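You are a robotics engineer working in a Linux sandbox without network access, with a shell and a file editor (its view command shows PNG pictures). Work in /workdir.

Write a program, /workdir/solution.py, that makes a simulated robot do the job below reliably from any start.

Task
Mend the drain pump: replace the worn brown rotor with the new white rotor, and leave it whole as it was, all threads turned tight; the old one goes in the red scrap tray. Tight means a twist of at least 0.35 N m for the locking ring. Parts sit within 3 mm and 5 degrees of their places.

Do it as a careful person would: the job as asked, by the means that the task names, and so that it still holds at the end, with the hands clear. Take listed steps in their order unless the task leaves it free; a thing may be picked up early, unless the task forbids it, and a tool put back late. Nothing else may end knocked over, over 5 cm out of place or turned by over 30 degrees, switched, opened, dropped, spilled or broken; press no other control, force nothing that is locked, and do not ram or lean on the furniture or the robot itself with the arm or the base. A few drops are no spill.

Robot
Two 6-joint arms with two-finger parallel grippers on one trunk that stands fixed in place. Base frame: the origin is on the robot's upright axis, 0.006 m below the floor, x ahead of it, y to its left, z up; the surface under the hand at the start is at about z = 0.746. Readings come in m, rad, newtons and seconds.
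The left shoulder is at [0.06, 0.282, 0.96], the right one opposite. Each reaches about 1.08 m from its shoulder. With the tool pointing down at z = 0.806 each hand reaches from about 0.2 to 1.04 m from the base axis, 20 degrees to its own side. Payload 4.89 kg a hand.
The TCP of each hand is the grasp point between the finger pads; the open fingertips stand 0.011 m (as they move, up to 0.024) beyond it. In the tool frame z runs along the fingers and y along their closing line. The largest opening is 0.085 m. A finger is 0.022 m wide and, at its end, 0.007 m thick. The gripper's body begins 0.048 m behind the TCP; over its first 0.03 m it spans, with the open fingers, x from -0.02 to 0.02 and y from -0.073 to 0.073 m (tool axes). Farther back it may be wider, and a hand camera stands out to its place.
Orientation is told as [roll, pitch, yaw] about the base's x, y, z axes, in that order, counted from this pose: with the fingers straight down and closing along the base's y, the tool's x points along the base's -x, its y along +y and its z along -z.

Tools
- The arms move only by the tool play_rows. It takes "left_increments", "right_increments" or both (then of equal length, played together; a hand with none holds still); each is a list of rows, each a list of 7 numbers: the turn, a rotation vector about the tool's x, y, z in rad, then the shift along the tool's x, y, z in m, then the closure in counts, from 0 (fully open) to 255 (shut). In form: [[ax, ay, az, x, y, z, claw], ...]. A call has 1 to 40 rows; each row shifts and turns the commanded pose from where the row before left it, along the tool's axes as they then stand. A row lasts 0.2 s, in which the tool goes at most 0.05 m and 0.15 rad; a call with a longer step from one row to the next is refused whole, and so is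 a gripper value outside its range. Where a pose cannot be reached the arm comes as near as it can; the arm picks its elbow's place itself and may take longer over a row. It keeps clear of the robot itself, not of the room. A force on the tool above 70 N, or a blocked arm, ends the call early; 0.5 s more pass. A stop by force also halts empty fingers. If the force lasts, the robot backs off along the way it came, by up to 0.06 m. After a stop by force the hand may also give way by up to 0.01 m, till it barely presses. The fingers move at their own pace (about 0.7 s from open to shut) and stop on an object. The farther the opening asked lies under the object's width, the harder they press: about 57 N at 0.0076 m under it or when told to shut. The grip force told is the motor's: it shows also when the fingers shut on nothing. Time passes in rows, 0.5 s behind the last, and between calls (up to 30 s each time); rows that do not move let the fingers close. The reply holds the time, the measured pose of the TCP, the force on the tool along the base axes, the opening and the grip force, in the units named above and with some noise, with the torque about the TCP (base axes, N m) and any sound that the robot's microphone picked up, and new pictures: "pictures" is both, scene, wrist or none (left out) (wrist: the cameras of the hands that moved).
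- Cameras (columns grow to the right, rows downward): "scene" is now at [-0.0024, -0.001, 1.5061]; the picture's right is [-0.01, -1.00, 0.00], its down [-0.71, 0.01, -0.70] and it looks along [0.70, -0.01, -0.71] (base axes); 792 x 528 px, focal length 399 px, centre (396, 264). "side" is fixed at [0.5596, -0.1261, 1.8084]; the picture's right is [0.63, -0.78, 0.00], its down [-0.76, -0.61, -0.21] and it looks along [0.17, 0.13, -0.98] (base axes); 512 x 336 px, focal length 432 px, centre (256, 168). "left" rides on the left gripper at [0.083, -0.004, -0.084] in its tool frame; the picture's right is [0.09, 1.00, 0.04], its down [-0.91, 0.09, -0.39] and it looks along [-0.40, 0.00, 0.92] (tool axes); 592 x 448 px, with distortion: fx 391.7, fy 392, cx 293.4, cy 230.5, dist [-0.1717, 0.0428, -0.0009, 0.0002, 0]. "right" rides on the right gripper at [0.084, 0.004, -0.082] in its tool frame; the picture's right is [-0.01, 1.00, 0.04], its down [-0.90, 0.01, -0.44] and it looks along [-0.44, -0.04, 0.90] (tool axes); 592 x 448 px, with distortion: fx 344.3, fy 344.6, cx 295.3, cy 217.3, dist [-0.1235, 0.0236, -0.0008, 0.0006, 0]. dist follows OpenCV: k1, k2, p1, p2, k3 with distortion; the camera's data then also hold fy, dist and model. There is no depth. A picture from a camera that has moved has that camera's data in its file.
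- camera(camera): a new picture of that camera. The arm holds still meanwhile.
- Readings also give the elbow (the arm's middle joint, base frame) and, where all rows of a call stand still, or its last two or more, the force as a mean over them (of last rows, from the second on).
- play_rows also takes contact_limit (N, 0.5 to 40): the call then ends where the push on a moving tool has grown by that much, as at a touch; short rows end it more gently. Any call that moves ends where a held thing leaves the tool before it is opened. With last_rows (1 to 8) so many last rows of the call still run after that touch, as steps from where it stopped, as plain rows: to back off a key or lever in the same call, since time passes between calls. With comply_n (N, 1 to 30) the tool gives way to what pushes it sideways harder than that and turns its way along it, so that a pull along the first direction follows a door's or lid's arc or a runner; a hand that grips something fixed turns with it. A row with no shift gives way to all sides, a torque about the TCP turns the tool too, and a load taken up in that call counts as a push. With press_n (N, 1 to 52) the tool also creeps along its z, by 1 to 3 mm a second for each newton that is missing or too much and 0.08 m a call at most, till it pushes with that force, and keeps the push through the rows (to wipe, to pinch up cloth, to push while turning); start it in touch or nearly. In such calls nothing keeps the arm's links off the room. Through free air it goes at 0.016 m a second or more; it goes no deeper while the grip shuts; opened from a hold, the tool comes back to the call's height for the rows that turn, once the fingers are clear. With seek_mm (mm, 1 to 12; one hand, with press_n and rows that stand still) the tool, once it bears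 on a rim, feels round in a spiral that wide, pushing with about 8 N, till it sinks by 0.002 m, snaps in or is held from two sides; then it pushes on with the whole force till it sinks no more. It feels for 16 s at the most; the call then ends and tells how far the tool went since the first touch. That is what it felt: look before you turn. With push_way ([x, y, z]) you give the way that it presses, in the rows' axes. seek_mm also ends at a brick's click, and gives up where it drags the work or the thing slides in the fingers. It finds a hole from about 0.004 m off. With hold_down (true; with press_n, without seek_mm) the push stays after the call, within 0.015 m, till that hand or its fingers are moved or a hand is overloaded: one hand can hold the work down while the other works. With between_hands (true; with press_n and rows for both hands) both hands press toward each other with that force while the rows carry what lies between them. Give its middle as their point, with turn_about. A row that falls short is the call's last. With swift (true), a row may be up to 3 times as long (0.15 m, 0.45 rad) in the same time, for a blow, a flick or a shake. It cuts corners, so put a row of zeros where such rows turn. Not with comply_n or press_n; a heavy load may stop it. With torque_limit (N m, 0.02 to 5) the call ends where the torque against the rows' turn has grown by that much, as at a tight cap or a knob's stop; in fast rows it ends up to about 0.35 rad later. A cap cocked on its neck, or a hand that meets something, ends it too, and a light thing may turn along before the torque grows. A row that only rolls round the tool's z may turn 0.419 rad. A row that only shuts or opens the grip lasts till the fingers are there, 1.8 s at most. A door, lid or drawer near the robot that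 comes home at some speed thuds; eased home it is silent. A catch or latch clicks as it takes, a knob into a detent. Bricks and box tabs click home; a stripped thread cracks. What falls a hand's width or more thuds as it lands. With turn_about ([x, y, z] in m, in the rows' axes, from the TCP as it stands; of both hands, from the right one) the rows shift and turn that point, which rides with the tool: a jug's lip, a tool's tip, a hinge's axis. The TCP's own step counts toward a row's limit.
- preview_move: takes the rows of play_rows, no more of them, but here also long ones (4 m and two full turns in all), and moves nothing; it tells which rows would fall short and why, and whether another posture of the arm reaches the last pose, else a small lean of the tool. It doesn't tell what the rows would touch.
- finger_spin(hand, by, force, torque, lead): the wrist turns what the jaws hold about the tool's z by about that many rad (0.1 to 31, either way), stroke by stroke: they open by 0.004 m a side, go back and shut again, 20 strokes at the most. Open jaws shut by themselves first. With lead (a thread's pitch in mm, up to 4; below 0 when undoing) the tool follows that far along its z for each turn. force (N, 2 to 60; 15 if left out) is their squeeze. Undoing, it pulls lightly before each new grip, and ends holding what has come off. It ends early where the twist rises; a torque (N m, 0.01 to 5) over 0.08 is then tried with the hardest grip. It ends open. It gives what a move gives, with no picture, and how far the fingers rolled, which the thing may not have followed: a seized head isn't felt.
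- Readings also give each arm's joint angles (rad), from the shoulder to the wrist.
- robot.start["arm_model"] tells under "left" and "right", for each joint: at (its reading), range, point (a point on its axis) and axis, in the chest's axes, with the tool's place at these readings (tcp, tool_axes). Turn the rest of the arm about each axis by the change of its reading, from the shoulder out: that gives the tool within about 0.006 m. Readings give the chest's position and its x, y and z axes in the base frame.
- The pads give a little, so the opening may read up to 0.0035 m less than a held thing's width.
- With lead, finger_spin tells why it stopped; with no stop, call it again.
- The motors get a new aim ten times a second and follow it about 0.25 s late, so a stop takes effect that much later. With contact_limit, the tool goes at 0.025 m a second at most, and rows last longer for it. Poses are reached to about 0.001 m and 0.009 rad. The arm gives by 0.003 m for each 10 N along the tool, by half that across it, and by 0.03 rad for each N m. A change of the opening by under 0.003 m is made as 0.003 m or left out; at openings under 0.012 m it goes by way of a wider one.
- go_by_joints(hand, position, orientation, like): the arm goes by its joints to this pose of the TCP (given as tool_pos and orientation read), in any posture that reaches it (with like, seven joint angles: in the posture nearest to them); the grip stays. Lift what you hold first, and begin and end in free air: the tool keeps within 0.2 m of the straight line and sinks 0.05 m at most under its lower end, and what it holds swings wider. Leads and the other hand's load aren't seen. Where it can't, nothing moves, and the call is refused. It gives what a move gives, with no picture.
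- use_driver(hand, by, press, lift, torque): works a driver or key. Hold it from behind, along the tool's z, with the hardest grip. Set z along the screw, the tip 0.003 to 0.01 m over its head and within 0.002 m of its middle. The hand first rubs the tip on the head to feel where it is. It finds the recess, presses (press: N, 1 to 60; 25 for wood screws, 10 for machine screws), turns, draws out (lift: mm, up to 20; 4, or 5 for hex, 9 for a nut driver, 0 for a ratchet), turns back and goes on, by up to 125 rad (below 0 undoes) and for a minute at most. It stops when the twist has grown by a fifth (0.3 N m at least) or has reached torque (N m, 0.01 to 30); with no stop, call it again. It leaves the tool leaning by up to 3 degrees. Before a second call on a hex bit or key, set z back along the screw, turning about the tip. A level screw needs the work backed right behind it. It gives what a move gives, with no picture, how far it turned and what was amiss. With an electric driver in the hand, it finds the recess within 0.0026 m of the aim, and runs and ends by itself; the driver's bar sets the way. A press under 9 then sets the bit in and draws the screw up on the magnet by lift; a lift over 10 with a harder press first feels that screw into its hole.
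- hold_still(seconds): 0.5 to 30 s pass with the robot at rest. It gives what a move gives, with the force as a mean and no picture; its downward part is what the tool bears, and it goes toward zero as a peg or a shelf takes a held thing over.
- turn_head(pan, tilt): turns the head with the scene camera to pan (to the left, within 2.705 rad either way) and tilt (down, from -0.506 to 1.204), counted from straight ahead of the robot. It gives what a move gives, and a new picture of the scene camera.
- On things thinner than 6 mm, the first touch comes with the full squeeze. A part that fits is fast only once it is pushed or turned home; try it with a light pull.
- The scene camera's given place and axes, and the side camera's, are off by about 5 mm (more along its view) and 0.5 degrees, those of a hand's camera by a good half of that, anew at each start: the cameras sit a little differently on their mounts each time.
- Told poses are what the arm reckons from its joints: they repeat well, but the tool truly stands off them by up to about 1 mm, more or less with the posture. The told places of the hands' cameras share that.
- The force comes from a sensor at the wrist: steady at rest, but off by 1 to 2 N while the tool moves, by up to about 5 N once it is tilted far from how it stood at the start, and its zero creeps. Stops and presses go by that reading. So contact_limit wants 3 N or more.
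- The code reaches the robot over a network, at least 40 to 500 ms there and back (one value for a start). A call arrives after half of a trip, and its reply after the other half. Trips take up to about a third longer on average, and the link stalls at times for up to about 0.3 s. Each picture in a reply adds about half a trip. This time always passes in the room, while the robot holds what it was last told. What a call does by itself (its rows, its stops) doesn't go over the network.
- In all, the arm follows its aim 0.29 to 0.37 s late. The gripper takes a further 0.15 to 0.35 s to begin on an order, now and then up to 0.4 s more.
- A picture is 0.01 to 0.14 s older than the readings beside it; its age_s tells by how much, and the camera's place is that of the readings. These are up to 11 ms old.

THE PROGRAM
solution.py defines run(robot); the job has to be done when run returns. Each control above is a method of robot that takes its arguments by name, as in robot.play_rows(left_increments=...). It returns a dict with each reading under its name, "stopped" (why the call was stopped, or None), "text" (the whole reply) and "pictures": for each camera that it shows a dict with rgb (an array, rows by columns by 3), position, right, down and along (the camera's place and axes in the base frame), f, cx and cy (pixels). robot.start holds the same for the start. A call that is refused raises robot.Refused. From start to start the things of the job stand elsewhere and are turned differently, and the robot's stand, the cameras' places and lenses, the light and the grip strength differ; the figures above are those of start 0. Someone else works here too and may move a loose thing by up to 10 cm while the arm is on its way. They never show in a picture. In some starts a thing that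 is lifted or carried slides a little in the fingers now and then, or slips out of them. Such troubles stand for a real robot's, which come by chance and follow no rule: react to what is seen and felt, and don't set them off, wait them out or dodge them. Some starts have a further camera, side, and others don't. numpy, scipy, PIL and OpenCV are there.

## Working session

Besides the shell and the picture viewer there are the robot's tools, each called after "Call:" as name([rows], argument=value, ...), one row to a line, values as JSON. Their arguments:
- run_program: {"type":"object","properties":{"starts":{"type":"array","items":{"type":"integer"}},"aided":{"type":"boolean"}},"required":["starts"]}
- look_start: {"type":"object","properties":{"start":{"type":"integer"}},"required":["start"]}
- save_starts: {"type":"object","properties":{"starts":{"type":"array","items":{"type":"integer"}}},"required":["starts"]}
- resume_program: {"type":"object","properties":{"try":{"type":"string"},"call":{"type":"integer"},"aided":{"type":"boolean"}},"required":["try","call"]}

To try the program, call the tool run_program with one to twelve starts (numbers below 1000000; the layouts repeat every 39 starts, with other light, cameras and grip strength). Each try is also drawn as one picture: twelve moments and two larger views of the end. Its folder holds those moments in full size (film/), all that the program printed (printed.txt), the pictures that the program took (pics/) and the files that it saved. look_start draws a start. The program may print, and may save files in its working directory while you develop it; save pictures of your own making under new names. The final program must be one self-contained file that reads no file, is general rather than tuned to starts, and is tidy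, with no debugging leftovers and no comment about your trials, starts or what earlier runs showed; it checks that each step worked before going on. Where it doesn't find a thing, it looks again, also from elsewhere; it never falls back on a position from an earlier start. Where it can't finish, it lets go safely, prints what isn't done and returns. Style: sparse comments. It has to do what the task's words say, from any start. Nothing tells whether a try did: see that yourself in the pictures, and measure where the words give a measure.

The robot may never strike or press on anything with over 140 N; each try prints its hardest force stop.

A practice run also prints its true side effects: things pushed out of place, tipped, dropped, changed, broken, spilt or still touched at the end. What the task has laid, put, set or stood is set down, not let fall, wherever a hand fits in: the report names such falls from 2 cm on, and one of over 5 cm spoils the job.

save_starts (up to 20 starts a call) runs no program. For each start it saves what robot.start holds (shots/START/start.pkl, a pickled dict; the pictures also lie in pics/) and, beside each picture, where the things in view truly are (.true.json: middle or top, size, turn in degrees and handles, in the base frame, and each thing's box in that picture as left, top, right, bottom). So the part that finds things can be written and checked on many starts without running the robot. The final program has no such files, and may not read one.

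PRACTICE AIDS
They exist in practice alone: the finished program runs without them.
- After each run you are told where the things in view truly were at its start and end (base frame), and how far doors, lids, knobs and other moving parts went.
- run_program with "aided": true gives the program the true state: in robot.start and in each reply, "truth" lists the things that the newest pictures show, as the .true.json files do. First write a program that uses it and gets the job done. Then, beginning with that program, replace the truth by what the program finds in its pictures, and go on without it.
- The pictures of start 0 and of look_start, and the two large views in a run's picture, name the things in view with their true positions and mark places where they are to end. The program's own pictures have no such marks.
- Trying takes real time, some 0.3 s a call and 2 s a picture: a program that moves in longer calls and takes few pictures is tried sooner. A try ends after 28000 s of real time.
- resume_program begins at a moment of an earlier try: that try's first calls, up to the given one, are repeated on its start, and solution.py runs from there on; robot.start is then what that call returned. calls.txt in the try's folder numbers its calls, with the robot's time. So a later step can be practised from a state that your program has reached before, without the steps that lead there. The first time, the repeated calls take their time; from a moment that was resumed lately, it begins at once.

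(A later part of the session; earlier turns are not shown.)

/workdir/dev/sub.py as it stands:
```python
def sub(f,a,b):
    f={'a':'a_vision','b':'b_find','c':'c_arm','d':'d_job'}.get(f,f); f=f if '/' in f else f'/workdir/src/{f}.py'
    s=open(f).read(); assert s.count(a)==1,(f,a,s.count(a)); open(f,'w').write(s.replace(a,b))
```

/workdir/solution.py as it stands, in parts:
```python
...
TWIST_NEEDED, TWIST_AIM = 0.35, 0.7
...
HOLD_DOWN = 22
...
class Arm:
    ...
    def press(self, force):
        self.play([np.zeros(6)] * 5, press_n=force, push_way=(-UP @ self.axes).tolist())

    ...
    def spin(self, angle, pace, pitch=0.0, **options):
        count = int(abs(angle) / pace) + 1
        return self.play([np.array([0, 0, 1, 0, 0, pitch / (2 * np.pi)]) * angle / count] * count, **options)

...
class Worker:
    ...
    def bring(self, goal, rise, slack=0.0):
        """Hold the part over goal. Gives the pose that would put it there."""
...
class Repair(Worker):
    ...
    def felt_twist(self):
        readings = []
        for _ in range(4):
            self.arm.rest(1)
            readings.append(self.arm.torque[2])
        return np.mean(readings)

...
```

```bash
cd /workdir && wc -l src/*.py solution.py && cat src/d_job.py
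```

```text
   387 src/a_vision.py
   300 src/b_find.py
   190 src/c_arm.py
   726 src/d_job.py
  1603 solution.py
  3206 total


@dataclass(frozen=True, eq=False)
class Grasp:
    pose: tuple
    width: float
    opening: float
    slant: float

    def backed(self, distance):
        return self.pose[0] - distance * self.pose[1][:, 2], self.pose[1]


def raised(pose, rise):
    return pose[0] + rise * UP, pose[1]


def alike(pose, other):
    return np.linalg.norm(pose[0] - other[0]) < 0.01 and np.abs(pose[1] - other[1]).max() < 0.2


class Worker:
    """Looks for parts, takes them and sets them down, keeping clear of what is on the bench."""

    def __init__(self, arm, bench):
        self.arm, self.bench = arm, bench
        self.palette = Palette()
        self.held, self.views, self.missed = None, [], []

    def room(self, pose, width, held=None, without=None):
        middles, radii = self.arm.balls(pose, width)
        if held:
            rims = held.moved(*pose).outline(pose[0] + 1, 0.012)[0]
            middles, radii = np.vstack([middles, rims]), np.r_[radii, np.zeros(len(rims))]
        return (self.bench.distance(middles, without) - radii).min()

    def waypoint(self, pose, height):
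        position = np.r_[pose[0][:2], height]
        outward = (position - self.arm.shoulder) * [1, 1, 0]
        step = unit(outward) * (0.01 if np.linalg.norm(outward) < 0.45 else -0.01)
        for _ in range(25):
            if self.arm.spare_reach(position, pose[1][:, 2]) > 0.008:
                break
            position = position + step
        return position, self.arm.axes_for(position, pose[1][:, 2], self.arm.roll(*pose))

    def travel(self, goal):
        arm = self.arm
        pace = 0.025 if self.held else 0.04
        wanted = min(0.02, *(self.room(pose, arm.width, self.held) - 0.002 for pose in (arm.pose, goal)))
        top = max(arm.position[2], goal[0][2])
        least_spare = min(arm.spare_reach(arm.position, arm.axes[:, 2]) - 0.002, 0)
        best = -np.inf, None
        for rise in (None, 0.0, 0.03, 0.06, 0.1, 0.14, 0.2):
            vias = [] if rise is None else [self.waypoint(pose, top + rise) for pose in (arm.pose, goal)]
            stops = [arm.pose, *vias, goal]
            poses = [pose for leg in zip(stops, stops[1:]) for pose in arm.path(*leg, pace)]
            room = min(self.room(pose, arm.width, self.held)
                       if arm.spare_reach(pose[0], pose[1][:, 2]) > least_spare else -1 for pose in poses)
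            best = max(best, (room, poses), key=itemgetter(0))
            if room >= wanted:
                break
        if best[0] < min(wanted, 0.005) - 0.004:
            raise Hitch("there is no clear way for the hand")
        arm.follow(best[1])

    def viewpoints(self, target, distance, roll, lean):
        """Poses that aim the camera at target: first those with a free view that are most as asked for."""
        arm = self.arm
        outward = unit((target - arm.shoulder) * [1, 1, 0])
        choices = sorted((farther / 0.06 + more / 0.25 + abs(other) / 0.4, farther, more, other)
                         for farther in (0, 0.03, 0.06, 0.1, 0.15) for more in np.arange(0, 0.9, 0.1)
                         for other in (0, -0.4, 0.4, -0.8, 0.8, -1.3, 1.3, -1.9, 1.9))
        blocked = []
        for _, farther, more, other in choices:
            pointing = np.sin(lean + more) * outward - np.cos(lean + more) * UP
            axes = arm.axes_for(target, pointing, roll + other)
            pose = target - axes @ (arm.eye + (distance + farther) * arm.gaze), axes
            if arm.reaches(*pose) and self.room(pose, arm.width, self.held) > 0.015:
                sight = target - np.arange(0.05, distance, 0.01)[:, None] * (axes @ arm.gaze)
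                gap = self.bench.distance(sight).min()
                if gap > (0.004 if target[2] > self.bench.height(-25) else 0.013):
                    yield pose
                else:
                    blocked.append((round(gap, 2), pose))
        yield from (pose for _, pose in sorted(blocked, key=itemgetter(0), reverse=True))

    def look(self, target, distance=0.19, roll=0.0, lean=0.0, unlike=None):
        """A picture of target; with unlike, from another direction than that view's."""
        for pose in self.viewpoints(target, distance, roll, lean):
            if unlike is None or angle_between(pose[1] @ self.arm.gaze, unit(target - unlike.eye)) > 0.35:
                self.travel(pose)
                return self.arm.picture()
        raise Hitch("the camera cannot get a view of the place")

    def overviews(self, near):
        """Views from high up that cover the bench, beginning near this place."""
        places = [self.bench.point(x, y, BOARD_TOP)
                  for x, y in ((0, -170), (170, 20), (-170, 20), (280, -200), (-280, -200),
                               (420, 50), (-420, 50), (0, -380))]
        places.sort(key=lambda place: np.linalg.norm(place - near))
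        for roll in (0.0, 1.6, -1.6):
            for place in places if roll == 0 else places[:3]:
                if next(self.viewpoints(place, 0.36, roll, 0), None):
                    yield place, self.look(place, 0.36, roll)

    def close_views(self, place):
        first = self.look(place, roll=0.9)
        self.views = [first, self.look(place, roll=-0.3, unlike=first)]
        return self.views

    def guesses(self, name, place, expected):
        bench, views, model = self.bench, self.views, self.bench.seat(name)
        colours, others = [self.palette.marks(name, view) for view in views], bench.solids(name)
        if expected:
            yield [expected]
            yield [sweep(expected, views, others, 14, 6)[1], align(expected, views, colours)[1]]
        yield [model, sweep(model, views, others, 3, 8)[1]]
        heights = np.arange(bench.height(TABLE_TOP) + 0.008, bench.height(50), 0.008)
        spots = patches(views, [like for like, _ in colours], place, 0.13, heights, 2 * model.radius)
        for spot in spots[:3]:
            yield from guesses_by_colour(model, spot, views, colours)
        for spot in [spot for spot in spots if bench.distance(spot[None], name)[0] > 0][:4]:
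            yield guesses_by_outline(model, bench.ground(spot), views, others)

    def match(self, name, place, expected):
        if not next(self.viewpoints(place, 0.19, 0, 0), None):
            return 0, None
        views, others = self.close_views(place), self.bench.solids(name)

        def judge(guess):
            score, part = refine(guess, views, self.palette, others)
            in_sight = all(sample(view.clear, view.project(part.middle)) > 0.99 for view in views)
            return score * self.bench.admits(part) * (1 if in_sight else 0.75), part

        return best_match(self.guesses(name, place, expected), judge, LEAST_MATCH[name] + 0.13)

    def examine(self, name, place, expected=None):
        """Look closely at a place from two sides. Gives the part, if it is there or nearby."""
        score, part = self.match(name, place, expected)
        if score > FAIR_MATCH and np.linalg.norm(part.middle - place) > 0.05:
            self.bench.parts[name] = part
            closer = self.match(name, part.middle, part)
            if closer[0] > LEAST_MATCH[name] or score < LEAST_MATCH[name] + 0.13:
                score, part = closer
        self.bench.parts.pop(name, None)
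        if score > LEAST_MATCH[name]:
            self.bench.parts[name] = part
        return self.bench.parts.get(name)

    def likely_places(self, name, view, middle):
        bench = self.bench
        colours = [self.palette.marks(name, view)]
        model, rated = bench.seat(name), []
        for place in patches([view], [colours[0][0]], middle, 0.35, [bench.height(BOARD_TOP + 25)], 2 * model.radius):
            if bench.spans(place):
                overlap, part = max((align(model.posed(place, axis), [view], colours)
                                     for axis in leaning_axes(resting_tilts(name), 0.6)), key=itemgetter(0))
                rated.append((overlap, part.middle))
        return sorted(rated, key=itemgetter(0), reverse=True)[:3]

    def candidates(self, name, near):
        """Places worth a close look. Doubtful ones far from near wait till all the bench was seen."""
        doubtful = []
        for middle, view in self.overviews(near):
            for overlap, place in self.likely_places(name, view, middle):
                if overlap > min(0.35 + np.linalg.norm(place - near), 0.72):
                    yield place
                elif overlap > 0.35:
                    doubtful.append(place)
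        yield from doubtful

    def search(self, name, near):
        tried = []
        for place in self.candidates(name, near):
            if sum(np.linalg.norm(place - other) < 0.03 for other in tried) < 2:
                tried.append(place)
                part = self.examine(name, place)
                if part:
                    return part
        raise Lost(f"the {name} is nowhere to be seen")

    def locate(self, name):
        self.arm.open()
        last = self.bench.parts.get(name)
        part = last and self.examine(name, last.middle, last)
        return part or self.search(name, last.middle if last else self.arm.position)

    def locate_tray(self):
        bench = self.bench
        foot = bench.height(BOARD_TOP)
        near = bench.tray.middle if bench.tray else self.arm.position
        if self.held:
            view = self.arm.picture()
            view.mask(self.held.moved(*self.arm.pose).outline(view.eye, 0.005)[0])
            tray = tray_in(view, near, foot, 0.25)
        else:
            tray = bench.tray and tray_in(self.look(near, 0.32), near, foot)
        views = self.overviews(near)
        while not tray:
            middle, view = next(views, (None, None))
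            if view is None:
                raise Lost("the scrap tray is nowhere to be seen")
            tray = tray_in(view, middle, foot)
        bench.tray = tray

    def free_spot(self):
        """A place on the bare table, near the pump and well away from everything."""
        bench, cell = self.bench, 0.005
        for middle, view in self.overviews(bench.point(0, -170, TABLE_TOP)):
            grid = level_square(np.r_[middle[:2], bench.height(TABLE_TOP)], cell, 60)
            bare = sample(cv2.medianBlur(self.palette.likeness("table", view), 5), view.project(grid)) > 0.3
            room = cv2.distanceTransform(np.pad(bare, 1).astype(np.uint8), cv2.DIST_L2, 5)[1:-1, 1:-1] * cell
            for part in bench.parts.values():
                room = np.minimum(room, np.linalg.norm((grid - part.middle)[..., :2], axis=-1) - 0.05)
            cost = np.linalg.norm(grid - bench.origin, axis=-1) - 3 * np.minimum(room, 0.09)
            for spot in grid[room > 0.06][np.argsort(cost[room > 0.06])]:
                if all(self.arm.spare_reach(spot + rise * UP, -UP) > 0.05 for rise in (0.02, 0.15)):
                    return spot
        raise Hitch("there is no free place on the table")

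    def grasps(self, part, greatest_slant):
        """Grasps that the arm reaches with room for the hand, the plainest first."""
        arm, choices = self.arm, []
        first, second = across(part.axis)
        for way, (width, limit) in zip((-1, 1), GRIPS[part.name]):
            width *= part.scale
            for around in np.radians(np.arange(0, 360, 15)):
                closing = np.cos(around) * first + np.sin(around) * second
                for lean in np.radians(np.arange(-80, 81, 8)) if abs(closing[2]) < 0.3 else ():
                    pointing = way * (np.cos(lean) * part.axis + np.sin(lean) * np.cross(closing, part.axis))
                    slant, tilt = angle_between(pointing, -part.axis), angle_between(pointing, -UP)
                    if slant > greatest_slant or tilt > 1.0:
                        continue
                    corner = 0.009 * np.cos(lean) + 0.011 * abs(np.sin(lean))
                    position = part.at(limit) - way * corner * part.axis + (0.009 - finger_length(width)) * pointing
                    pose = position, np.array([np.cross(closing, pointing), closing, pointing]).T
                    cost = slant ** 2 + tilt ** 2 + 2 * abs(closing[2]) + 0.01 * abs(arm.roll(*pose))
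                    cost += 2 * sum(alike(pose, other) for other in self.missed)
                    choices += [(cost + extra, Grasp(pose, width, min(width + gap, FULL_OPENING), slant), margin)
                                for extra, gap, margin in LEEWAYS]
        for _, grasp, margin in sorted(choices, key=itemgetter(0)):
            poses = grasp.pose, grasp.backed(0.02), grasp.backed(0.045), raised(grasp.pose, 0.03)
            if all(arm.reaches(*pose) and self.room(pose, grasp.opening, without=part.name) > margin for pose in poses):
                yield grasp

    def placing(self, held, axes, width, goal, rise, slack=0.0):
        """The pose, nearest to these axes, that puts the held part at goal, or at most slack above it."""
        now = axes @ held.axis
        hinge = np.cross(now, goal.axis)
        hinge = unit(hinge) if np.linalg.norm(hinge) > 1e-6 else axes[:, 1]
        righted = turn(hinge * angle_between(now, goal.axis)) @ axes
        for around in sorted(np.radians(np.arange(-180, 180, 15)), key=abs):
            turned = turn(goal.axis * around) @ righted
            pose = goal.foot - turned @ held.foot, turned
            if (angle_between(turned[:, 2], -UP) < 1.05 and abs(turned[2, 1]) < 0.3
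                    and self.arm.reaches(*pose) and self.arm.reaches(*raised(pose, rise), spare=0.004)
                    and self.room(raised(pose, slack), width + 0.008, without=held.name) > -0.002):
                return pose
        return None

    def take(self, part, grasp):
        """Close the fingers on the part, if it is still where it was seen."""
        arm = self.arm
        self.travel(grasp.backed(0.045))
        self.confirm(part)
        arm.open(grasp.opening)
        arm.trim(grasp.backed(0.045))
        self.missed.append(grasp.pose)
        if arm.slide(0.045 * grasp.pose[1][:, 2], 0.005, contact_limit=5):
            raise Hitch(f"the fingers met something on the way to the {part.name}")
        arm.trim(grasp.pose)
        self.confirm(part)
        arm.shut(grasp.width)
        self.missed.pop()
        self.hold(part)

    def hold(self, part):
        self.bench.parts.pop(part.name, None)
        self.held = part.seen_from(*self.arm.pose)

    def confirm(self, part):
        views, others = [self.arm.picture()], self.bench.solids(part.name)
        seen, = fit([part], views, 0.003 * np.eye(3), (), others)
        if np.linalg.norm(seen.foot - part.foot) > 0.004 or edge_score(seen, views, others) < 0.9 * FAIR_MATCH:
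            raise Hitch(f"the {part.name} is no longer where it was")

    def check_hold(self):
        """See how the part sits in the fingers now."""
        arm, views = self.arm, [self.arm.picture()]
< truncated lines 298-374 >
...if self.placing(part.seen_from(*grasp.pose), grasp.pose[1], grasp.width, goal, 0.03):
                    self.take(part, grasp)
                    self.lift()
                    self.set_down(goal)
                    return
        raise Hitch(f"the hand cannot get at the {part.name}")

    def fetch(self, part, goal, rise, greatest_slant):
        """Pick the part up so that it can go to goal. If that takes a fresh grip, put it aside."""
        for grasp in islice(self.grasps(part, greatest_slant), 20):
            if self.placing(part.seen_from(*grasp.pose), grasp.pose[1], grasp.width, goal, rise):
                self.take(part, grasp)
                self.lift()
                return True
        self.put_aside(part)
        return False

    def unload(self):
        """Take the held part to the free table and, if it can be done, set it down properly."""
        arm = self.arm
        self.lift()
        spot = self.free_spot()
        self.travel(self.waypoint((spot, arm.axes_for(spot, -UP, 0)), spot[2] + 0.12))
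        for goal in self.resting_poses(self.held.name, spot):
            if self.placing(self.held, arm.axes, arm.width, goal, 0.03, 0.008):
                self.set_down(goal)
                return

    def recover(self):
        """After a hitch: end with an empty hand, clear of the work."""
        arm = self.arm
        if self.held and arm.held_width:
            with suppress(Hitch):
                self.unload()
        if self.held and arm.held_width:
            with suppress(Hitch):
                arm.feel((self.bench.height(TABLE_TOP) - arm.position[2]) * UP, 0.003)
            self.let_go()
        if self.held:
            self.bench.expect_fallen(self.held.moved(*arm.pose))
            self.held = None
        arm.open(arm.width + 0.015 if arm.claw == SHUT else arm.width)
        if self.room(arm.pose, FULL_OPENING) < 0.02:
            self.back_off()


class Repair(Worker):
    """The steps of the job. Each gives True once it has seen that it is done."""

    def __init__(self, arm, bench):
        super().__init__(arm, bench)
        self.twist, self.checked = 0.0, None

    def survey(self):
        """Measure the pump, and with it the kit's size, the camera's mounting and the colours."""
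        ring, views = self.bench.seat("ring"), []
        self.bench.parts = {name: self.bench.seat(name) for name in ("ring", "cover")}
        for distance, roll, lean in ((0.34, 0, 0), (0.24, -1.0, 0), (0.2, -2.2, 0), (0.18, -0.6, 0.4),
                                     (0.18, 0.9, 0), (0.18, 2.2, 0), (0.17, 0, 0)):
            views.append(self.look(ring.middle, distance, roll, lean))
            likes = [blueness(view) for view in views]
            places = patches(views[-1:], likes[-1:], ring.middle, 0.1, [ring.middle[2]], 0.06)
            if not places:
                raise Hitch("the locking ring is not in view")
            if len(views) == 1:
                ring = ring.shifted(places[0] - ring.middle)
            _, ring = align(ring, views, [(like, like) for like in likes])
            self.bench.origin = ring.at(-SEATS["ring"])
            self.bench.parts = {name: self.bench.seat(name) for name in ("ring", "cover")}
        cover, ring = fit([self.bench.seat("cover"), ring], views, 0.01 * np.eye(3), calibrate=True,
                          reaches=(12, 10, 8, 6, 4, 3, 2, 2, 1.5))
        if edge_score(ring, views, [cover]) < FAIR_MATCH:
            raise Hitch("the pump's outline is not clear")
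        self.arm.mount = views[0].mount
        bench = self.bench = Bench(np.r_[ring.foot[:2], cover.foot[2]], cover.scale, views)
        bench.parts = {"ring": ring, "cover": cover, "old rotor": bench.seat("old rotor")}
        bench.tray = tray_in(views[0], bench.origin, bench.height(BOARD_TOP))
        self.palette.learn("cover", views, [shown_surface(cover, view, [ring])[0] for view in views])
        for name, y, level in (("wood", -58, BOARD_TOP), ("table", -110, TABLE_TOP)):
            strip = np.array([bench.point(x, y, level) for x in range(-150, 150, 3)])
            self.palette.learn(name, views, [strip] * len(views))
        self.palette.tints["new rotor"] = self.palette.tints["cover"] + [0.03, -0.05, 0.45]
        return True

    def find_new_rotor(self):
        self.search("new rotor", self.bench.point(*np.mean(FIXTURES["holder"], 1)))
        return True

    def grip_ring(self, ring, roll):
        arm = self.arm
        width, limit = GRIPS["ring"][0]
        width *= ring.scale
        position = ring.at(limit) + finger_length(width) * UP
        self.take(ring, Grasp((position, arm.axes_for(position, -UP, roll)), width, FULL_OPENING, 0))

    def regrip_ring(self, ring, roll):
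        arm = self.arm
        width = arm.width
        position = ring.at(GRIPS["ring"][0][1]) + finger_length(width) * UP
        self.held, self.bench.parts["ring"] = None, ring
        arm.open(width + 0.014)
        arm.spin(roll - arm.roll(*arm.pose), 0.4)
        arm.trim((position, arm.axes_for(position, -UP, arm.roll(*arm.pose))))
        arm.shut(width)
        self.hold(ring)

    def felt_twist(self):
        readings = []
        for _ in range(4):
            self.arm.rest(1)
            readings.append(self.arm.torque[2])
        return np.mean(readings)

    def loosen(self):
        self.arm.press(HOLD_DOWN)
        for _ in range(3):
            self.arm.spin(-0.4, 0.04, press_n=HOLD_DOWN)
            loose = self.felt_twist() > -0.2
            if loose:
                break
        self.arm.press(1)
        if not loose:
            self.let_go()
            raise Hitch("the ring does not come loose")

    def unscrew(self, ring):
        """Turn the ring off its thread, and end holding it."""
        arm, end = self.arm, self.arm.roll_limit
        arm.rest()
        unladen = arm.force[2]
        self.grip_ring(ring, end)
        self.loosen()
        for _ in range(8):
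            arm.spin(-end - arm.roll(*arm.pose), 0.3, PITCH)
            ring = ring.shifted(UP * PITCH * (end - arm.roll(*arm.pose)) / (2 * np.pi))
            if ring.foot[2] > self.bench.height(SEATS["ring"] + THREAD_LENGTH) - 0.0003:
                caught = arm.feel(0.004 * UP)
                arm.rest()
                if not caught and arm.force[2] > unladen - 1.5:
                    return
            self.regrip_ring(ring, end)
        raise Hitch("the ring does not come off its thread")

    def remove_ring(self):
        ring = self.locate("ring")
        if not self.bench.on_pump(ring):
            return True
        if self.bench.proud(ring) > (THREAD_LENGTH + 2.5) * ring.scale:
            self.put_aside(ring)
            return False
        goal = replace(ring, foot=self.free_spot(), axis=UP)
        self.twist, self.checked = 0.0, None
        self.bench.centre_on(ring)
        self.unscrew(ring)
        self.lift()
        self.set_down(goal)
        return False

    def remove_cover(self):
        cover = self.locate("cover")
        if not self.bench.on_pump(cover):
            return True
        if self.bench.proud(cover) < 0.002:
            self.bench.centre_on(cover)
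        self.put_aside(cover)
        return False

    def scrap_old_rotor(self):
        bench = self.bench
        self.locate_tray()
        rotor = self.locate("old rotor")
        if bench.tray.covers(rotor.at(25), -0.012) and rotor.lowest < bench.height(BOARD_TOP) + 0.012:
            return True
        goal = replace(rotor, foot=bench.tray.middle - 0.01 * UP, axis=UP)
        if self.fetch(rotor, goal, 0.045, 0.8):
            self.bring(goal, 0.045, 0.01)
            self.locate_tray()
            self.set_down(replace(goal, foot=bench.tray.middle - 0.01 * UP), 0.045)
        return False

    def find_housing(self, views):
        bench = self.bench
        housing, others = bench.seat("housing"), bench.solids("housing")

        def judge(guess):
            fitted, = fit([guess], views, 0.003 * np.eye(3)[:2], (), others)
            return edge_score(fitted, views, others), fitted

        score, housing = best_match(([sweep(housing, views, others, span)[1]] for span in (12, 110)), judge)
        if score < FAIR_MATCH:
            raise Hitch("the pump's rim is not clear")
        bench.centre_on(housing)

    def check_base(self, name):
        """See where the pump is now, and that what belongs under this part is in order."""
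        beneath = {"cover": "new rotor", "ring": "cover"}.get(name)
        if beneath:
            return self.checked == beneath or self.mount(beneath)
        self.find_housing(self.close_views(self.bench.origin))
        return True

    def insert(self, name):
        """Fetch the part and feel it down into its place on the pump."""
        if not self.check_base(name):
            return
        arm, goal = self.arm, self.bench.seat(name)
        clear, snug, inside = np.array(ENTRIES[name]) * goal.scale
        if not self.fetch(self.locate(name), goal, clear, 0.45):
            return
        self.checked = None
        for _ in range(2):
            pose = self.bring(goal, clear)
            arm.trim(raised(pose, clear))
            if not arm.feel((snug + 0.004 - clear) * UP, 0.004):
                arm.feel((pose[0][2] - arm.position[2]) * UP, 0.0015)
            if arm.tap_in(pose[0][2] + inside):
                self.let_go()
                return
            self.lift()
        raise Hitch(f"the {name} does not go into its seat")

    def mount(self, name):
        bench = self.bench
        if name not in bench.parts or not bench.on_pump(bench.parts[name]):
            self.insert(name)
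            return False
        part = self.locate(name)
        if abs(bench.proud(part)) < 0.002:
            if name == "cover":
                bench.centre_on(part)
            else:
                self.find_housing(self.views)
            self.checked = name
            return True
        if bench.on_pump(part):
            self.put_aside(part)
        return False

    def run_down(self):
        """Run the held ring down its thread. Tells whether it came to bear."""
        arm, end, seat = self.arm, self.arm.roll_limit, self.bench.seat("ring")
        for _ in range(7):
            bears = arm.spin(end - arm.roll(*arm.pose), 0.1, PITCH, torque_limit=0.25, press_n=5)
            arm.press(1)
            if bears:
                return True
            proud = self.held.moved(*arm.pose).foot[2] - seat.foot[2]
            self.regrip_ring(seat.shifted(max(proud, 0) * UP), -end)
        return False

    def tighten(self):
        arm = self.arm
        if arm.roll(*arm.pose) > arm.roll_limit - 0.6:
            self.regrip_ring(self.held.moved(*arm.pose), 0)
        arm.press(HOLD_DOWN)
        for _ in range(16):
            arm.spin(0.03, 0.04)
            if arm.torque[2] > TWIST_NEEDED:
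                self.twist = max(self.twist, self.felt_twist())
            if self.twist > TWIST_AIM:
                break
        arm.press(1)

    def fasten_ring(self):
        bench = self.bench
        if "ring" not in bench.parts or not bench.on_pump(bench.parts["ring"]):
            self.insert("ring")
            return False
        ring = self.locate("ring")
        tight = self.twist > 1.4 * TWIST_NEEDED
        if tight and bench.proud(ring) < 0.002:
            return True
        if tight or bench.proud(ring) > (THREAD_LENGTH + 2.5) * ring.scale:
            self.remove_ring()
            return False
        bench.centre_on(ring)
        self.grip_ring(ring, -self.arm.roll_limit)
        if self.run_down():
            self.tighten()
        self.let_go()
        return False

    def withdraw(self):
        self.arm.open()
        self.travel(self.waypoint((self.bench.point(0, -170, 0), POINTING_DOWN), self.bench.height(0) + 0.2))
        return True

    def steps(self):
        return [("find the pump", self.survey),
                ("find the new rotor", self.find_new_rotor),
                ("take off the locking ring", self.remove_ring),
                ("take off the cover", self.remove_cover),
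                ("put the worn rotor in the scrap tray", self.scrap_old_rotor),
                ("put in the new rotor", lambda: self.mount("new rotor")),
                ("put back the cover", lambda: self.mount("cover")),
                ("screw the locking ring tight", self.fasten_ring),
                ("check the scrap tray", self.scrap_old_rotor),
                ("take the hand clear", self.withdraw)]

    def attempt(self, title, step):
        patience = 14
        while patience > 0:
            patience -= 1
            try:
                if step():
                    return True
            except (Hitch, self.arm.robot.Refused) as hitch:
                print(f"While trying to {title}: {hitch}.")
                patience -= 6 * isinstance(hitch, Lost)
                self.checked = None
                with suppress(Hitch, self.arm.robot.Refused):
                    self.recover()
        return False


def sight_pump(view):
    """A first idea of the bench from the head camera: a blue ring amid wood."""
    blue, wood = blueness(view), woodness(view)
    ring_height = ROUGH_TABLE_HEIGHT + (SEATS["ring"] + 9 - TABLE_TOP) * 0.001
    middle = view.on_level(view.centre, ring_height)
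    for place in patches([view], [blue], middle, 0.9, [ring_height], 0.06):
        below = view.on_level(view.project(place), ROUGH_TABLE_HEIGHT)
        if sample(wood, view.project(level_square(below, 0.01, 10))).mean() > 0.25:
            _, ring = align(Part("ring", place - 0.009 * UP, UP, 0.001), [view], [(blue, blue)])
            return Bench(ring.at(-SEATS["ring"]), ring.scale, [view])
    return None


def find_bench(robot, arms):
    bench = sight_pump(View(robot.start["pictures"]["scene"]))
    if bench:
        return bench
    for arm in arms:
        arm.stow()
    for pan in (0.0, -0.5, 0.5, -1.0, 1.0):
        bench = sight_pump(View(robot.turn_head(pan=pan, tilt=0.8)["pictures"]["scene"]))
        if bench:
            return bench
    return None


def run(robot):
    right, left = arms = Arm(robot, "right"), Arm(robot, "left")
    bench = find_bench(robot, arms)
    if bench is None:
        print("Not done: the pump was not found, so nothing was changed.")
        return
    over_pump = bench.point(0, 0, 95)
    spare = [arm.spare_reach(over_pump, -UP) for arm in arms]
    arm, idle = (right, left) if spare[0] > min(0.03, spare[1]) else (left, right)
    idle.stow()
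    repair = Repair(arm, bench)
    steps = repair.steps()
    for index, (title, step) in enumerate(steps):
        if not repair.attempt(title, step):
            with suppress(Hitch, robot.Refused):
                repair.withdraw()
            print("Not done: " + "; ".join(title for title, _ in steps[index:]) + ".")
            return
    print(f"Done: the new rotor is in, the ring is tight ({repair.twist:.2f} N m), the worn rotor is in the tray.")
```

```bash
cd /workdir && sed -n 294,378p src/d_job.py
```

```text
            views[0].squash(np.clip(0.01 + arm.width / 2 / expected.tubes[-1, 1], 0.9, 1))
        pads = arm.position + z * (finger_length(arm.width) - 0.007)
        shifts, turns = [0.003 * x, 0.0007 * y, 0.003 * z], [0.01 * x, 0.04 * y]
        slides = [0.003 * n * z for n in range(-3, 4)] + [0.003 * n * x for n in (-2, -1, 1, 2)]

        def judge(guess):
            fitted, = fit(fit([guess], views, shifts, reaches=(6, 4)), views, shifts, turns)
            doubt = 0.5 * angle_between(fitted.axis, expected.axis)
            return max(match_score(fitted, views, self.palette, (), 0.65) - doubt, 0.01), fitted

        score, seen = best_match(([expected.shifted(-pads).moved(pads + slide, turn(swing * y))
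                                   for swing in swings for slide in slides]
                                  for swings in ((0,), (-0.5, -0.33, -0.16, 0.16, 0.33, 0.5))), judge, 0.9 * FAIR_MATCH)
        if score < 0.7 * FAIR_MATCH:
            raise Hitch(f"the {seen.name} does not sit in the fingers as it should")
        self.held = seen.seen_from(*arm.pose)

    def lift(self):
        """Raise the held part straight up till it is clear of what it stood in."""
        arm, bench = self.arm, self.bench
        part = self.held.moved(*arm.pose)
        rise = 0.03
        if np.linalg.norm((part.middle - bench.origin)[:2]) < 0.04:
            rise = max(solid.foot[2] + solid.length for solid in bench.solids()) + 0.012 - part.lowest
        if arm.slide(max(rise, 0.01) * UP, 0.005, contact_limit=12):
            arm.rest()
            raise Hitch(f"the {part.name} did not come up freely")

    def bring(self, goal, rise, slack=0.0):
        """Hold the part over goal. Gives the pose that would put it there."""
        arm = self.arm
        for approach in (self.travel, lambda pose: arm.move(pose, 0.01)):
            self.check_hold()
            pose = self.placing(self.held, arm.axes, arm.width, goal, rise, slack)
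            if pose is None:
                raise Hitch(f"the {goal.name} cannot be put in place as it is held")
            approach(raised(pose, rise))
        return pose

    def let_go(self):
        arm = self.arm
        part = self.held.moved(*arm.pose)
        gap = next((gap for gap in (0.02, 0.013) if self.room(arm.pose, arm.width + gap) > -0.001), 0.008)
        arm.open(arm.width + gap)
        self.held = None
        self.bench.parts[part.name] = part
        self.back_off()

    def back_off(self):
        self.arm.slide(-0.045 * self.arm.axes[:, 2], 0.01)

    def set_down(self, goal, rise=0.025):
        arm = self.arm
        pose = self.bring(goal, rise, 0.01)
        touched = arm.feel((pose[0][2] + 0.006 - arm.position[2]) * UP, 0.004) or arm.feel(-0.026 * UP)
        if not touched or arm.position[2] > pose[0][2] + 0.015:
            arm.slide(0.03 * UP, 0.01)
            raise Hitch(f"the {goal.name} found no footing")
        self.let_go()

    def resting_poses(self, name, spot):
        """How the part may be laid on this spot: upright first, then with its top toward the arm."""
        inward = unit((self.arm.shoulder - spot) * [1, 1, 0])
        for tilt in sorted([*resting_tilts(name), *RIGHTS_ITSELF.get(name, ())]):
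            for axis in sorted(leaning_axes([tilt], 0.7), key=lambda axis: -axis @ inward):
                yield self.bench.seat(name).resting(spot, axis)

    def put_aside(self, part):
        """Set the part on the free table, as near to upright as one grasp allows."""
        spot = self.free_spot()
        grasps = list(islice(self.grasps(part, np.pi), 40))
        for goal in self.resting_poses(part.name, spot):
            for grasp in grasps:
                if self.placing(part.seen_from(*grasp.pose), grasp.pose[1], grasp.width, goal, 0.03):
                    self.take(part, grasp)
                    self.lift()
                    self.set_down(goal)
                    return
        raise Hitch(f"the hand cannot get at the {part.name}")

    def fetch(self, part, goal, rise, greatest_slant):
        """Pick the part up so that it can go to goal. If that takes a fresh grip, put it aside."""
        for grasp in islice(self.grasps(part, greatest_slant), 20):
            if self.placing(part.seen_from(*grasp.pose), grasp.pose[1], grasp.width, goal, rise):
                self.take(part, grasp)
```

```bash
cd /workdir && cat src/c_arm.py; cat dev/build.sh; cat dev/sub.py
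```

```text
class Hitch(Exception):
    """Something did not go as planned."""


class Lost(Hitch):
    """A search of the whole bench was in vain."""


class Arm:
    """A pose is a pair: the TCP's position, and the tool's axes as the columns of a matrix."""

    def __init__(self, robot, side):
        self.robot, self.side = robot, side
        self.claw, self.held_width = 0, None
        self.read(robot.start)
        model = robot.start["arm_model"][side]
        joints = np.array([*model["point"], model["tcp"]]) + robot.start["chest position"]
        sideways, pointing = np.array([model["axis"][1], model["tool_axes"][2]])
        self.shoulder = joints[0]
        self.hand_length = (joints[7] - joints[5]) @ pointing
        wrist = joints[7] - self.hand_length * pointing
        self.wrist_length = np.linalg.norm(wrist - joints[5])
        self.wrist_aside = (wrist - self.shoulder) @ sideways
        self.length = np.linalg.norm(np.cross(joints[[3, 4]] - joints[[1, 3]], sideways), axis=1).sum()
        self.roll_limit = model["range"][6][1] - 0.25
        picture = robot.start["pictures"].get(side) or robot.camera(camera=side)["pictures"][side]
        view = View(picture, (*self.pose, self.width))
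        self.mount, self.cast = view.mount, view.cast
        self.eye, self.gaze = (view.eye - self.position) @ self.axes, view.axes[:, 2] @ self.axes

    @property
    def pose(self):
        return self.position, self.axes

    def read(self, reply):
        own = {key[len(self.side) + 1:]: value for key, value in reply.items() if key.startswith(self.side)}
        self.position = np.array(own["tool_pos"])
        self.axes = Rotation.from_euler("xyz", own["orientation"]).as_matrix() @ POINTING_DOWN
        self.width = own["width"]
        self.force = np.array(own.get("mean force", own["ft_force"]))
        self.torque = np.array(own["ft_torque"])

    def wrist(self, position, pointing):
        """The three wrist joints' places, from the hand inward, and the axis of the elbow."""
        outer = position - self.hand_length * pointing
        x, y, _ = outer - self.shoulder
        heading = np.arctan2(y, x) - np.arcsin(np.clip(self.wrist_aside / np.hypot(x, y), -1, 1))
        sideways = np.array([-np.sin(heading), np.cos(heading), 0])
        middle = outer - self.wrist_length * unit(np.cross(pointing, sideways))
        return np.array([outer, middle, middle - self.wrist_aside * sideways]), sideways

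    def axes_for(self, position, pointing, roll):
        joints, _ = self.wrist(position, pointing)
        x = turn(pointing * roll) @ unit(joints[1] - joints[0])
        return np.array([x, np.cross(pointing, x), pointing]).T

    def roll(self, position, axes):
        unrolled = self.axes_for(position, axes[:, 2], 0)
        return np.arctan2(axes[:, 0] @ unrolled[:, 1], axes[:, 0] @ unrolled[:, 0])

    def spare_reach(self, position, pointing):
        joints, sideways = self.wrist(position, pointing)
        stretch = np.linalg.norm(joints[2] - self.shoulder)
        ahead = (np.array([joints[2], position]) - self.shoulder) @ np.cross(sideways, UP)
        return min(self.length - stretch, stretch - 0.17, *(ahead - [0.08, 0.15]), 0.82 - abs(pointing @ sideways))

    def reaches(self, position, axes, spare=0.01):
        return (self.spare_reach(position, axes[:, 2]) > spare
                and abs(self.roll(position, axes)) < self.roll_limit + 0.1)

    def path(self, start, goal, pace=0.035):
        """Poses on a straight line, eased at both ends, with the wrist kept inside its range."""
        rolls = self.roll(*start), self.roll(*goal)

        def between(share):
            position = start[0] + share * (goal[0] - start[0])
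            pointing = unit(start[1][:, 2] + share * (goal[1][:, 2] - start[1][:, 2]))
            return position, self.axes_for(position, pointing, rolls[0] + share * (rolls[1] - rolls[0]))

        rough = [between(share)[1] for share in np.linspace(0, 1, 7)]
        swing = 6 * max(np.linalg.norm(turn_vector(a.T @ b)) for a, b in zip(rough, rough[1:]))
        count = int(1.5 * max(np.linalg.norm(goal[0] - start[0]) / pace, swing / 0.135)) + 1
        return [between(t * t * (3 - 2 * t)) for t in np.arange(1, count + 1) / count]

    def play(self, steps, **options):
        """Play rows of (turn, shift). Tells why they were stopped, if they were."""
        steps = np.diff(np.cumsum(steps, axis=0).round(4), axis=0, prepend=0)
        for first in range(0, len(steps), 40):
            rows = [[*map(float, step), self.claw] for step in steps[first:first + 40]]
            reply = self.robot.play_rows(**{self.side + "_increments": rows}, **options)
            self.read(reply)
            if self.held_width and self.width < 0.6 * self.held_width:
                self.held_width = None
                raise Hitch("the part slipped out of the fingers")
            if reply["stopped"]:
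                return reply["stopped"]
            if "out of reach" in reply["text"]:
                raise Hitch("the arm fell short of its aim")
        return None

    def follow(self, poses, **options):
        steps = [np.r_[turn_vector(axes.T @ next_axes), axes.T @ (next_position - position)]
                 for (position, axes), (next_position, next_axes) in zip([self.pose, *poses], poses)]
        stop = self.play(steps + [np.zeros(6)], **options)
        if stop:
            raise Hitch(stop)

    def move(self, pose, pace=0.035, **options):
        self.follow(self.path(self.pose, pose, pace), **options)

    def trim(self, pose):
        """Take out what is left of the error. The arm's aim moves by whole millimetres."""
        for _ in range(3):
            shift, twist = pose[0] - self.position, turn_vector(pose[1] @ self.axes.T)
            shift, twist = shift * (np.abs(shift) > 0.00065), twist * (np.abs(twist) > 0.0065)
            if not (shift.any() or twist.any()):
                return
            self.move((self.position + shift, turn(twist) @ self.axes), 0.005)

    def slide(self, shift, pace, **options):
        count = int(np.linalg.norm(shift) / pace) + 1
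        return self.play([np.r_[0, 0, 0, self.axes.T @ shift / count]] * count, **options)

    def feel(self, shift, pace=0.0012):
        """Go gently by shift. Tells whether something was touched."""
        return bool(self.slide(shift, pace, contact_limit=4))

    def press(self, force):
        self.play([np.zeros(6)] * 5, press_n=force, push_way=(-UP @ self.axes).tolist())

    def tap_in(self, height):
        """Tap about, a millimetre at a time, till the hand sinks below this height."""
        offsets = sorted(np.mgrid[-2:3, -2:3, :1].reshape(3, -1).T, key=np.linalg.norm)[:13]
        for step in 0.001 * np.diff(offsets, axis=0, prepend=0):
            if step.any():
                self.slide(0.002 * UP, 0.003)
                self.slide(step, 0.003)
            self.press(6)
            sunk = self.position[2] < height
            self.press(1)
            if sunk:
                return True
        return False

    def spin(self, angle, pace, pitch=0.0, **options):
        count = int(abs(angle) / pace) + 1
        return self.play([np.array([0, 0, 1, 0, 0, pitch / (2 * np.pi)]) * angle / count] * count, **options)

    def rest(self, rows=3):
        self.play([np.zeros(6)] * rows)

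    def open(self, width=FULL_OPENING):
        self.held_width = None
        claw = int(np.clip(SHUT * (1 - width / FULL_OPENING), 0, SHUT))
        if claw != self.claw:
            self.claw = claw
            self.rest(1)

    def shut(self, width):
        self.claw = SHUT
        self.rest(1)
        if self.width > width + 0.004:
            self.rest()
        if not 0.93 * width - 0.003 < self.width < width + 0.004:
            found = self.width
            self.open(max(width, found) + 0.02)
            raise Hitch(f"the fingers closed on {found:.3f} m instead of {width:.3f} m")
        self.held_width = self.width

    def picture(self):
        picture = self.robot.camera(camera=self.side)["pictures"][self.side]
        return View(picture, (*self.pose, self.width), self.mount, self.cast)

    def balls(self, pose, width):
        """The hand, its camera and the wrist as balls: their middles and radii."""
        tip, half = finger_length(width), width / 2
        finger = [(x, half + 0.0035, tip - z, 0.0038) for x in (-0.008, 0, 0.008) for z in (0.003, 0.009)]
        finger += [(x, half + 0.0075, tip - z, 0.0075) for x in (-0.005, 0.005) for z in (0.014, 0.024, 0.034)]
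        finger += [(0, half + 0.016, tip - 0.05, 0.018), (0, half / 2 + 0.032, -0.062, 0.023)]
        own = np.array([(x, sign * y, z, r) for x, y, z, r in finger for sign in (-1, 1)]
                       + [(0, y, -0.1, 0.046) for y in (-0.022, 0.022)]
                       + [(0, 0, -0.068, 0.02), (0, 0, -0.17, 0.045), (*self.eye, 0.035)])
        joints, _ = self.wrist(pose[0], pose[1][:, 2])
        return np.vstack([pose[0] + own[:, :3] @ pose[1].T, joints]), np.r_[own[:, 3], [0.07] * 3]

    def stow(self):
        position = self.shoulder * [1, 1.05, 1] + [0.34, 0, 0.15]
        self.move((position, self.axes_for(position, -UP, 0)))
#!/bin/bash
cd /workdir; cat src/a_vision.py src/b_find.py src/c_arm.py src/d_job.py > dev/sol.py
cat dev/sol.py "$@" > solution.py; python3 -c "import ast;ast.parse(open('/workdir/solution.py').read())"
def sub(f,a,b):
    f={'a':'a_vision','b':'b_find','c':'c_arm','d':'d_job'}.get(f,f); f=f if '/' in f else f'/workdir/src/{f}.py'
    s=open(f).read(); assert s.count(a)==1,(f,a,s.count(a)); open(f,'w').write(s.replace(a,b))
```

```bash
cd /workdir/dev && cat > e_last.py <<'EOF'
from sub import sub
sub('d', """        arm.press(HOLD_DOWN)
        for _ in range(16):
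            arm.spin(0.03, 0.04)
            if arm.torque[2] > TWIST_NEEDED:
                self.twist = max(self.twist, self.felt_twist())
            if self.twist > TWIST_AIM:
                break
""", """        arm.press(HOLD_DOWN)
        level = arm.position[2]
        for _ in range(16):
            arm.spin(0.03, 0.04)
            if arm.torque[2] > TWIST_NEEDED:
                self.twist = max(self.twist, self.felt_twist())
            slipping = arm.position[2] < level - 0.003
            if self.twist > TWIST_AIM or slipping:
                break
""")
sub('d', "pose = self.bring(goal, clear)\n", "pose = self.bring(goal, clear, 0.002)\n")
EOF
./py e_last.py && cd .. && dev/build.sh && awk 'length>120{print FILENAME": "FNR": "length}' solution.py; grep -n "TWIST_AIM\|TWIST_NEEDED\|HOLD_DOWN" solution.py | head; python3 -m pyflakes solution.py 2>&1 | head; grep -n "#" solution.py
```

```text
22:TWIST_NEEDED, TWIST_AIM = 0.35, 0.7
24:HOLD_DOWN = 22
1358:        self.arm.press(HOLD_DOWN)
1360:            self.arm.spin(-0.4, 0.04, press_n=HOLD_DOWN)
1498:        arm.press(HOLD_DOWN)
1502:            if arm.torque[2] > TWIST_NEEDED:
1505:            if self.twist > TWIST_AIM or slipping:
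1515:        tight = self.twist > 1.4 * TWIST_NEEDED
python3.13: No module named pyflakes
23:# The push that keeps the loose work board from turning with the ring.
25:# Shares of an outline that the pictures have to bear out.
28:# From roomy to cramped grasps: a cost, the fingers' spare opening and the hand's clearance.
30:# Tilts from which a part that is let go rocks back onto its foot.
33:# Shapes as stacked tubes (inner radius, outer radius, bottom, top). These and the lengths
34:# below are in the kit's own unit, about a millimetre, which is measured on the spot.
43:# Heights count from the foot of the seated cover.
46:# Spans along the board, across it and upward.
54:# Grips from the top and from the foot: the part's width there, and how far the fingers may go.
57:# How high over its seat a part is clear of the pump, becomes a close fit, and may be let go.
223:        # Each mark is a point on an edge and the way to its lighter side.
```

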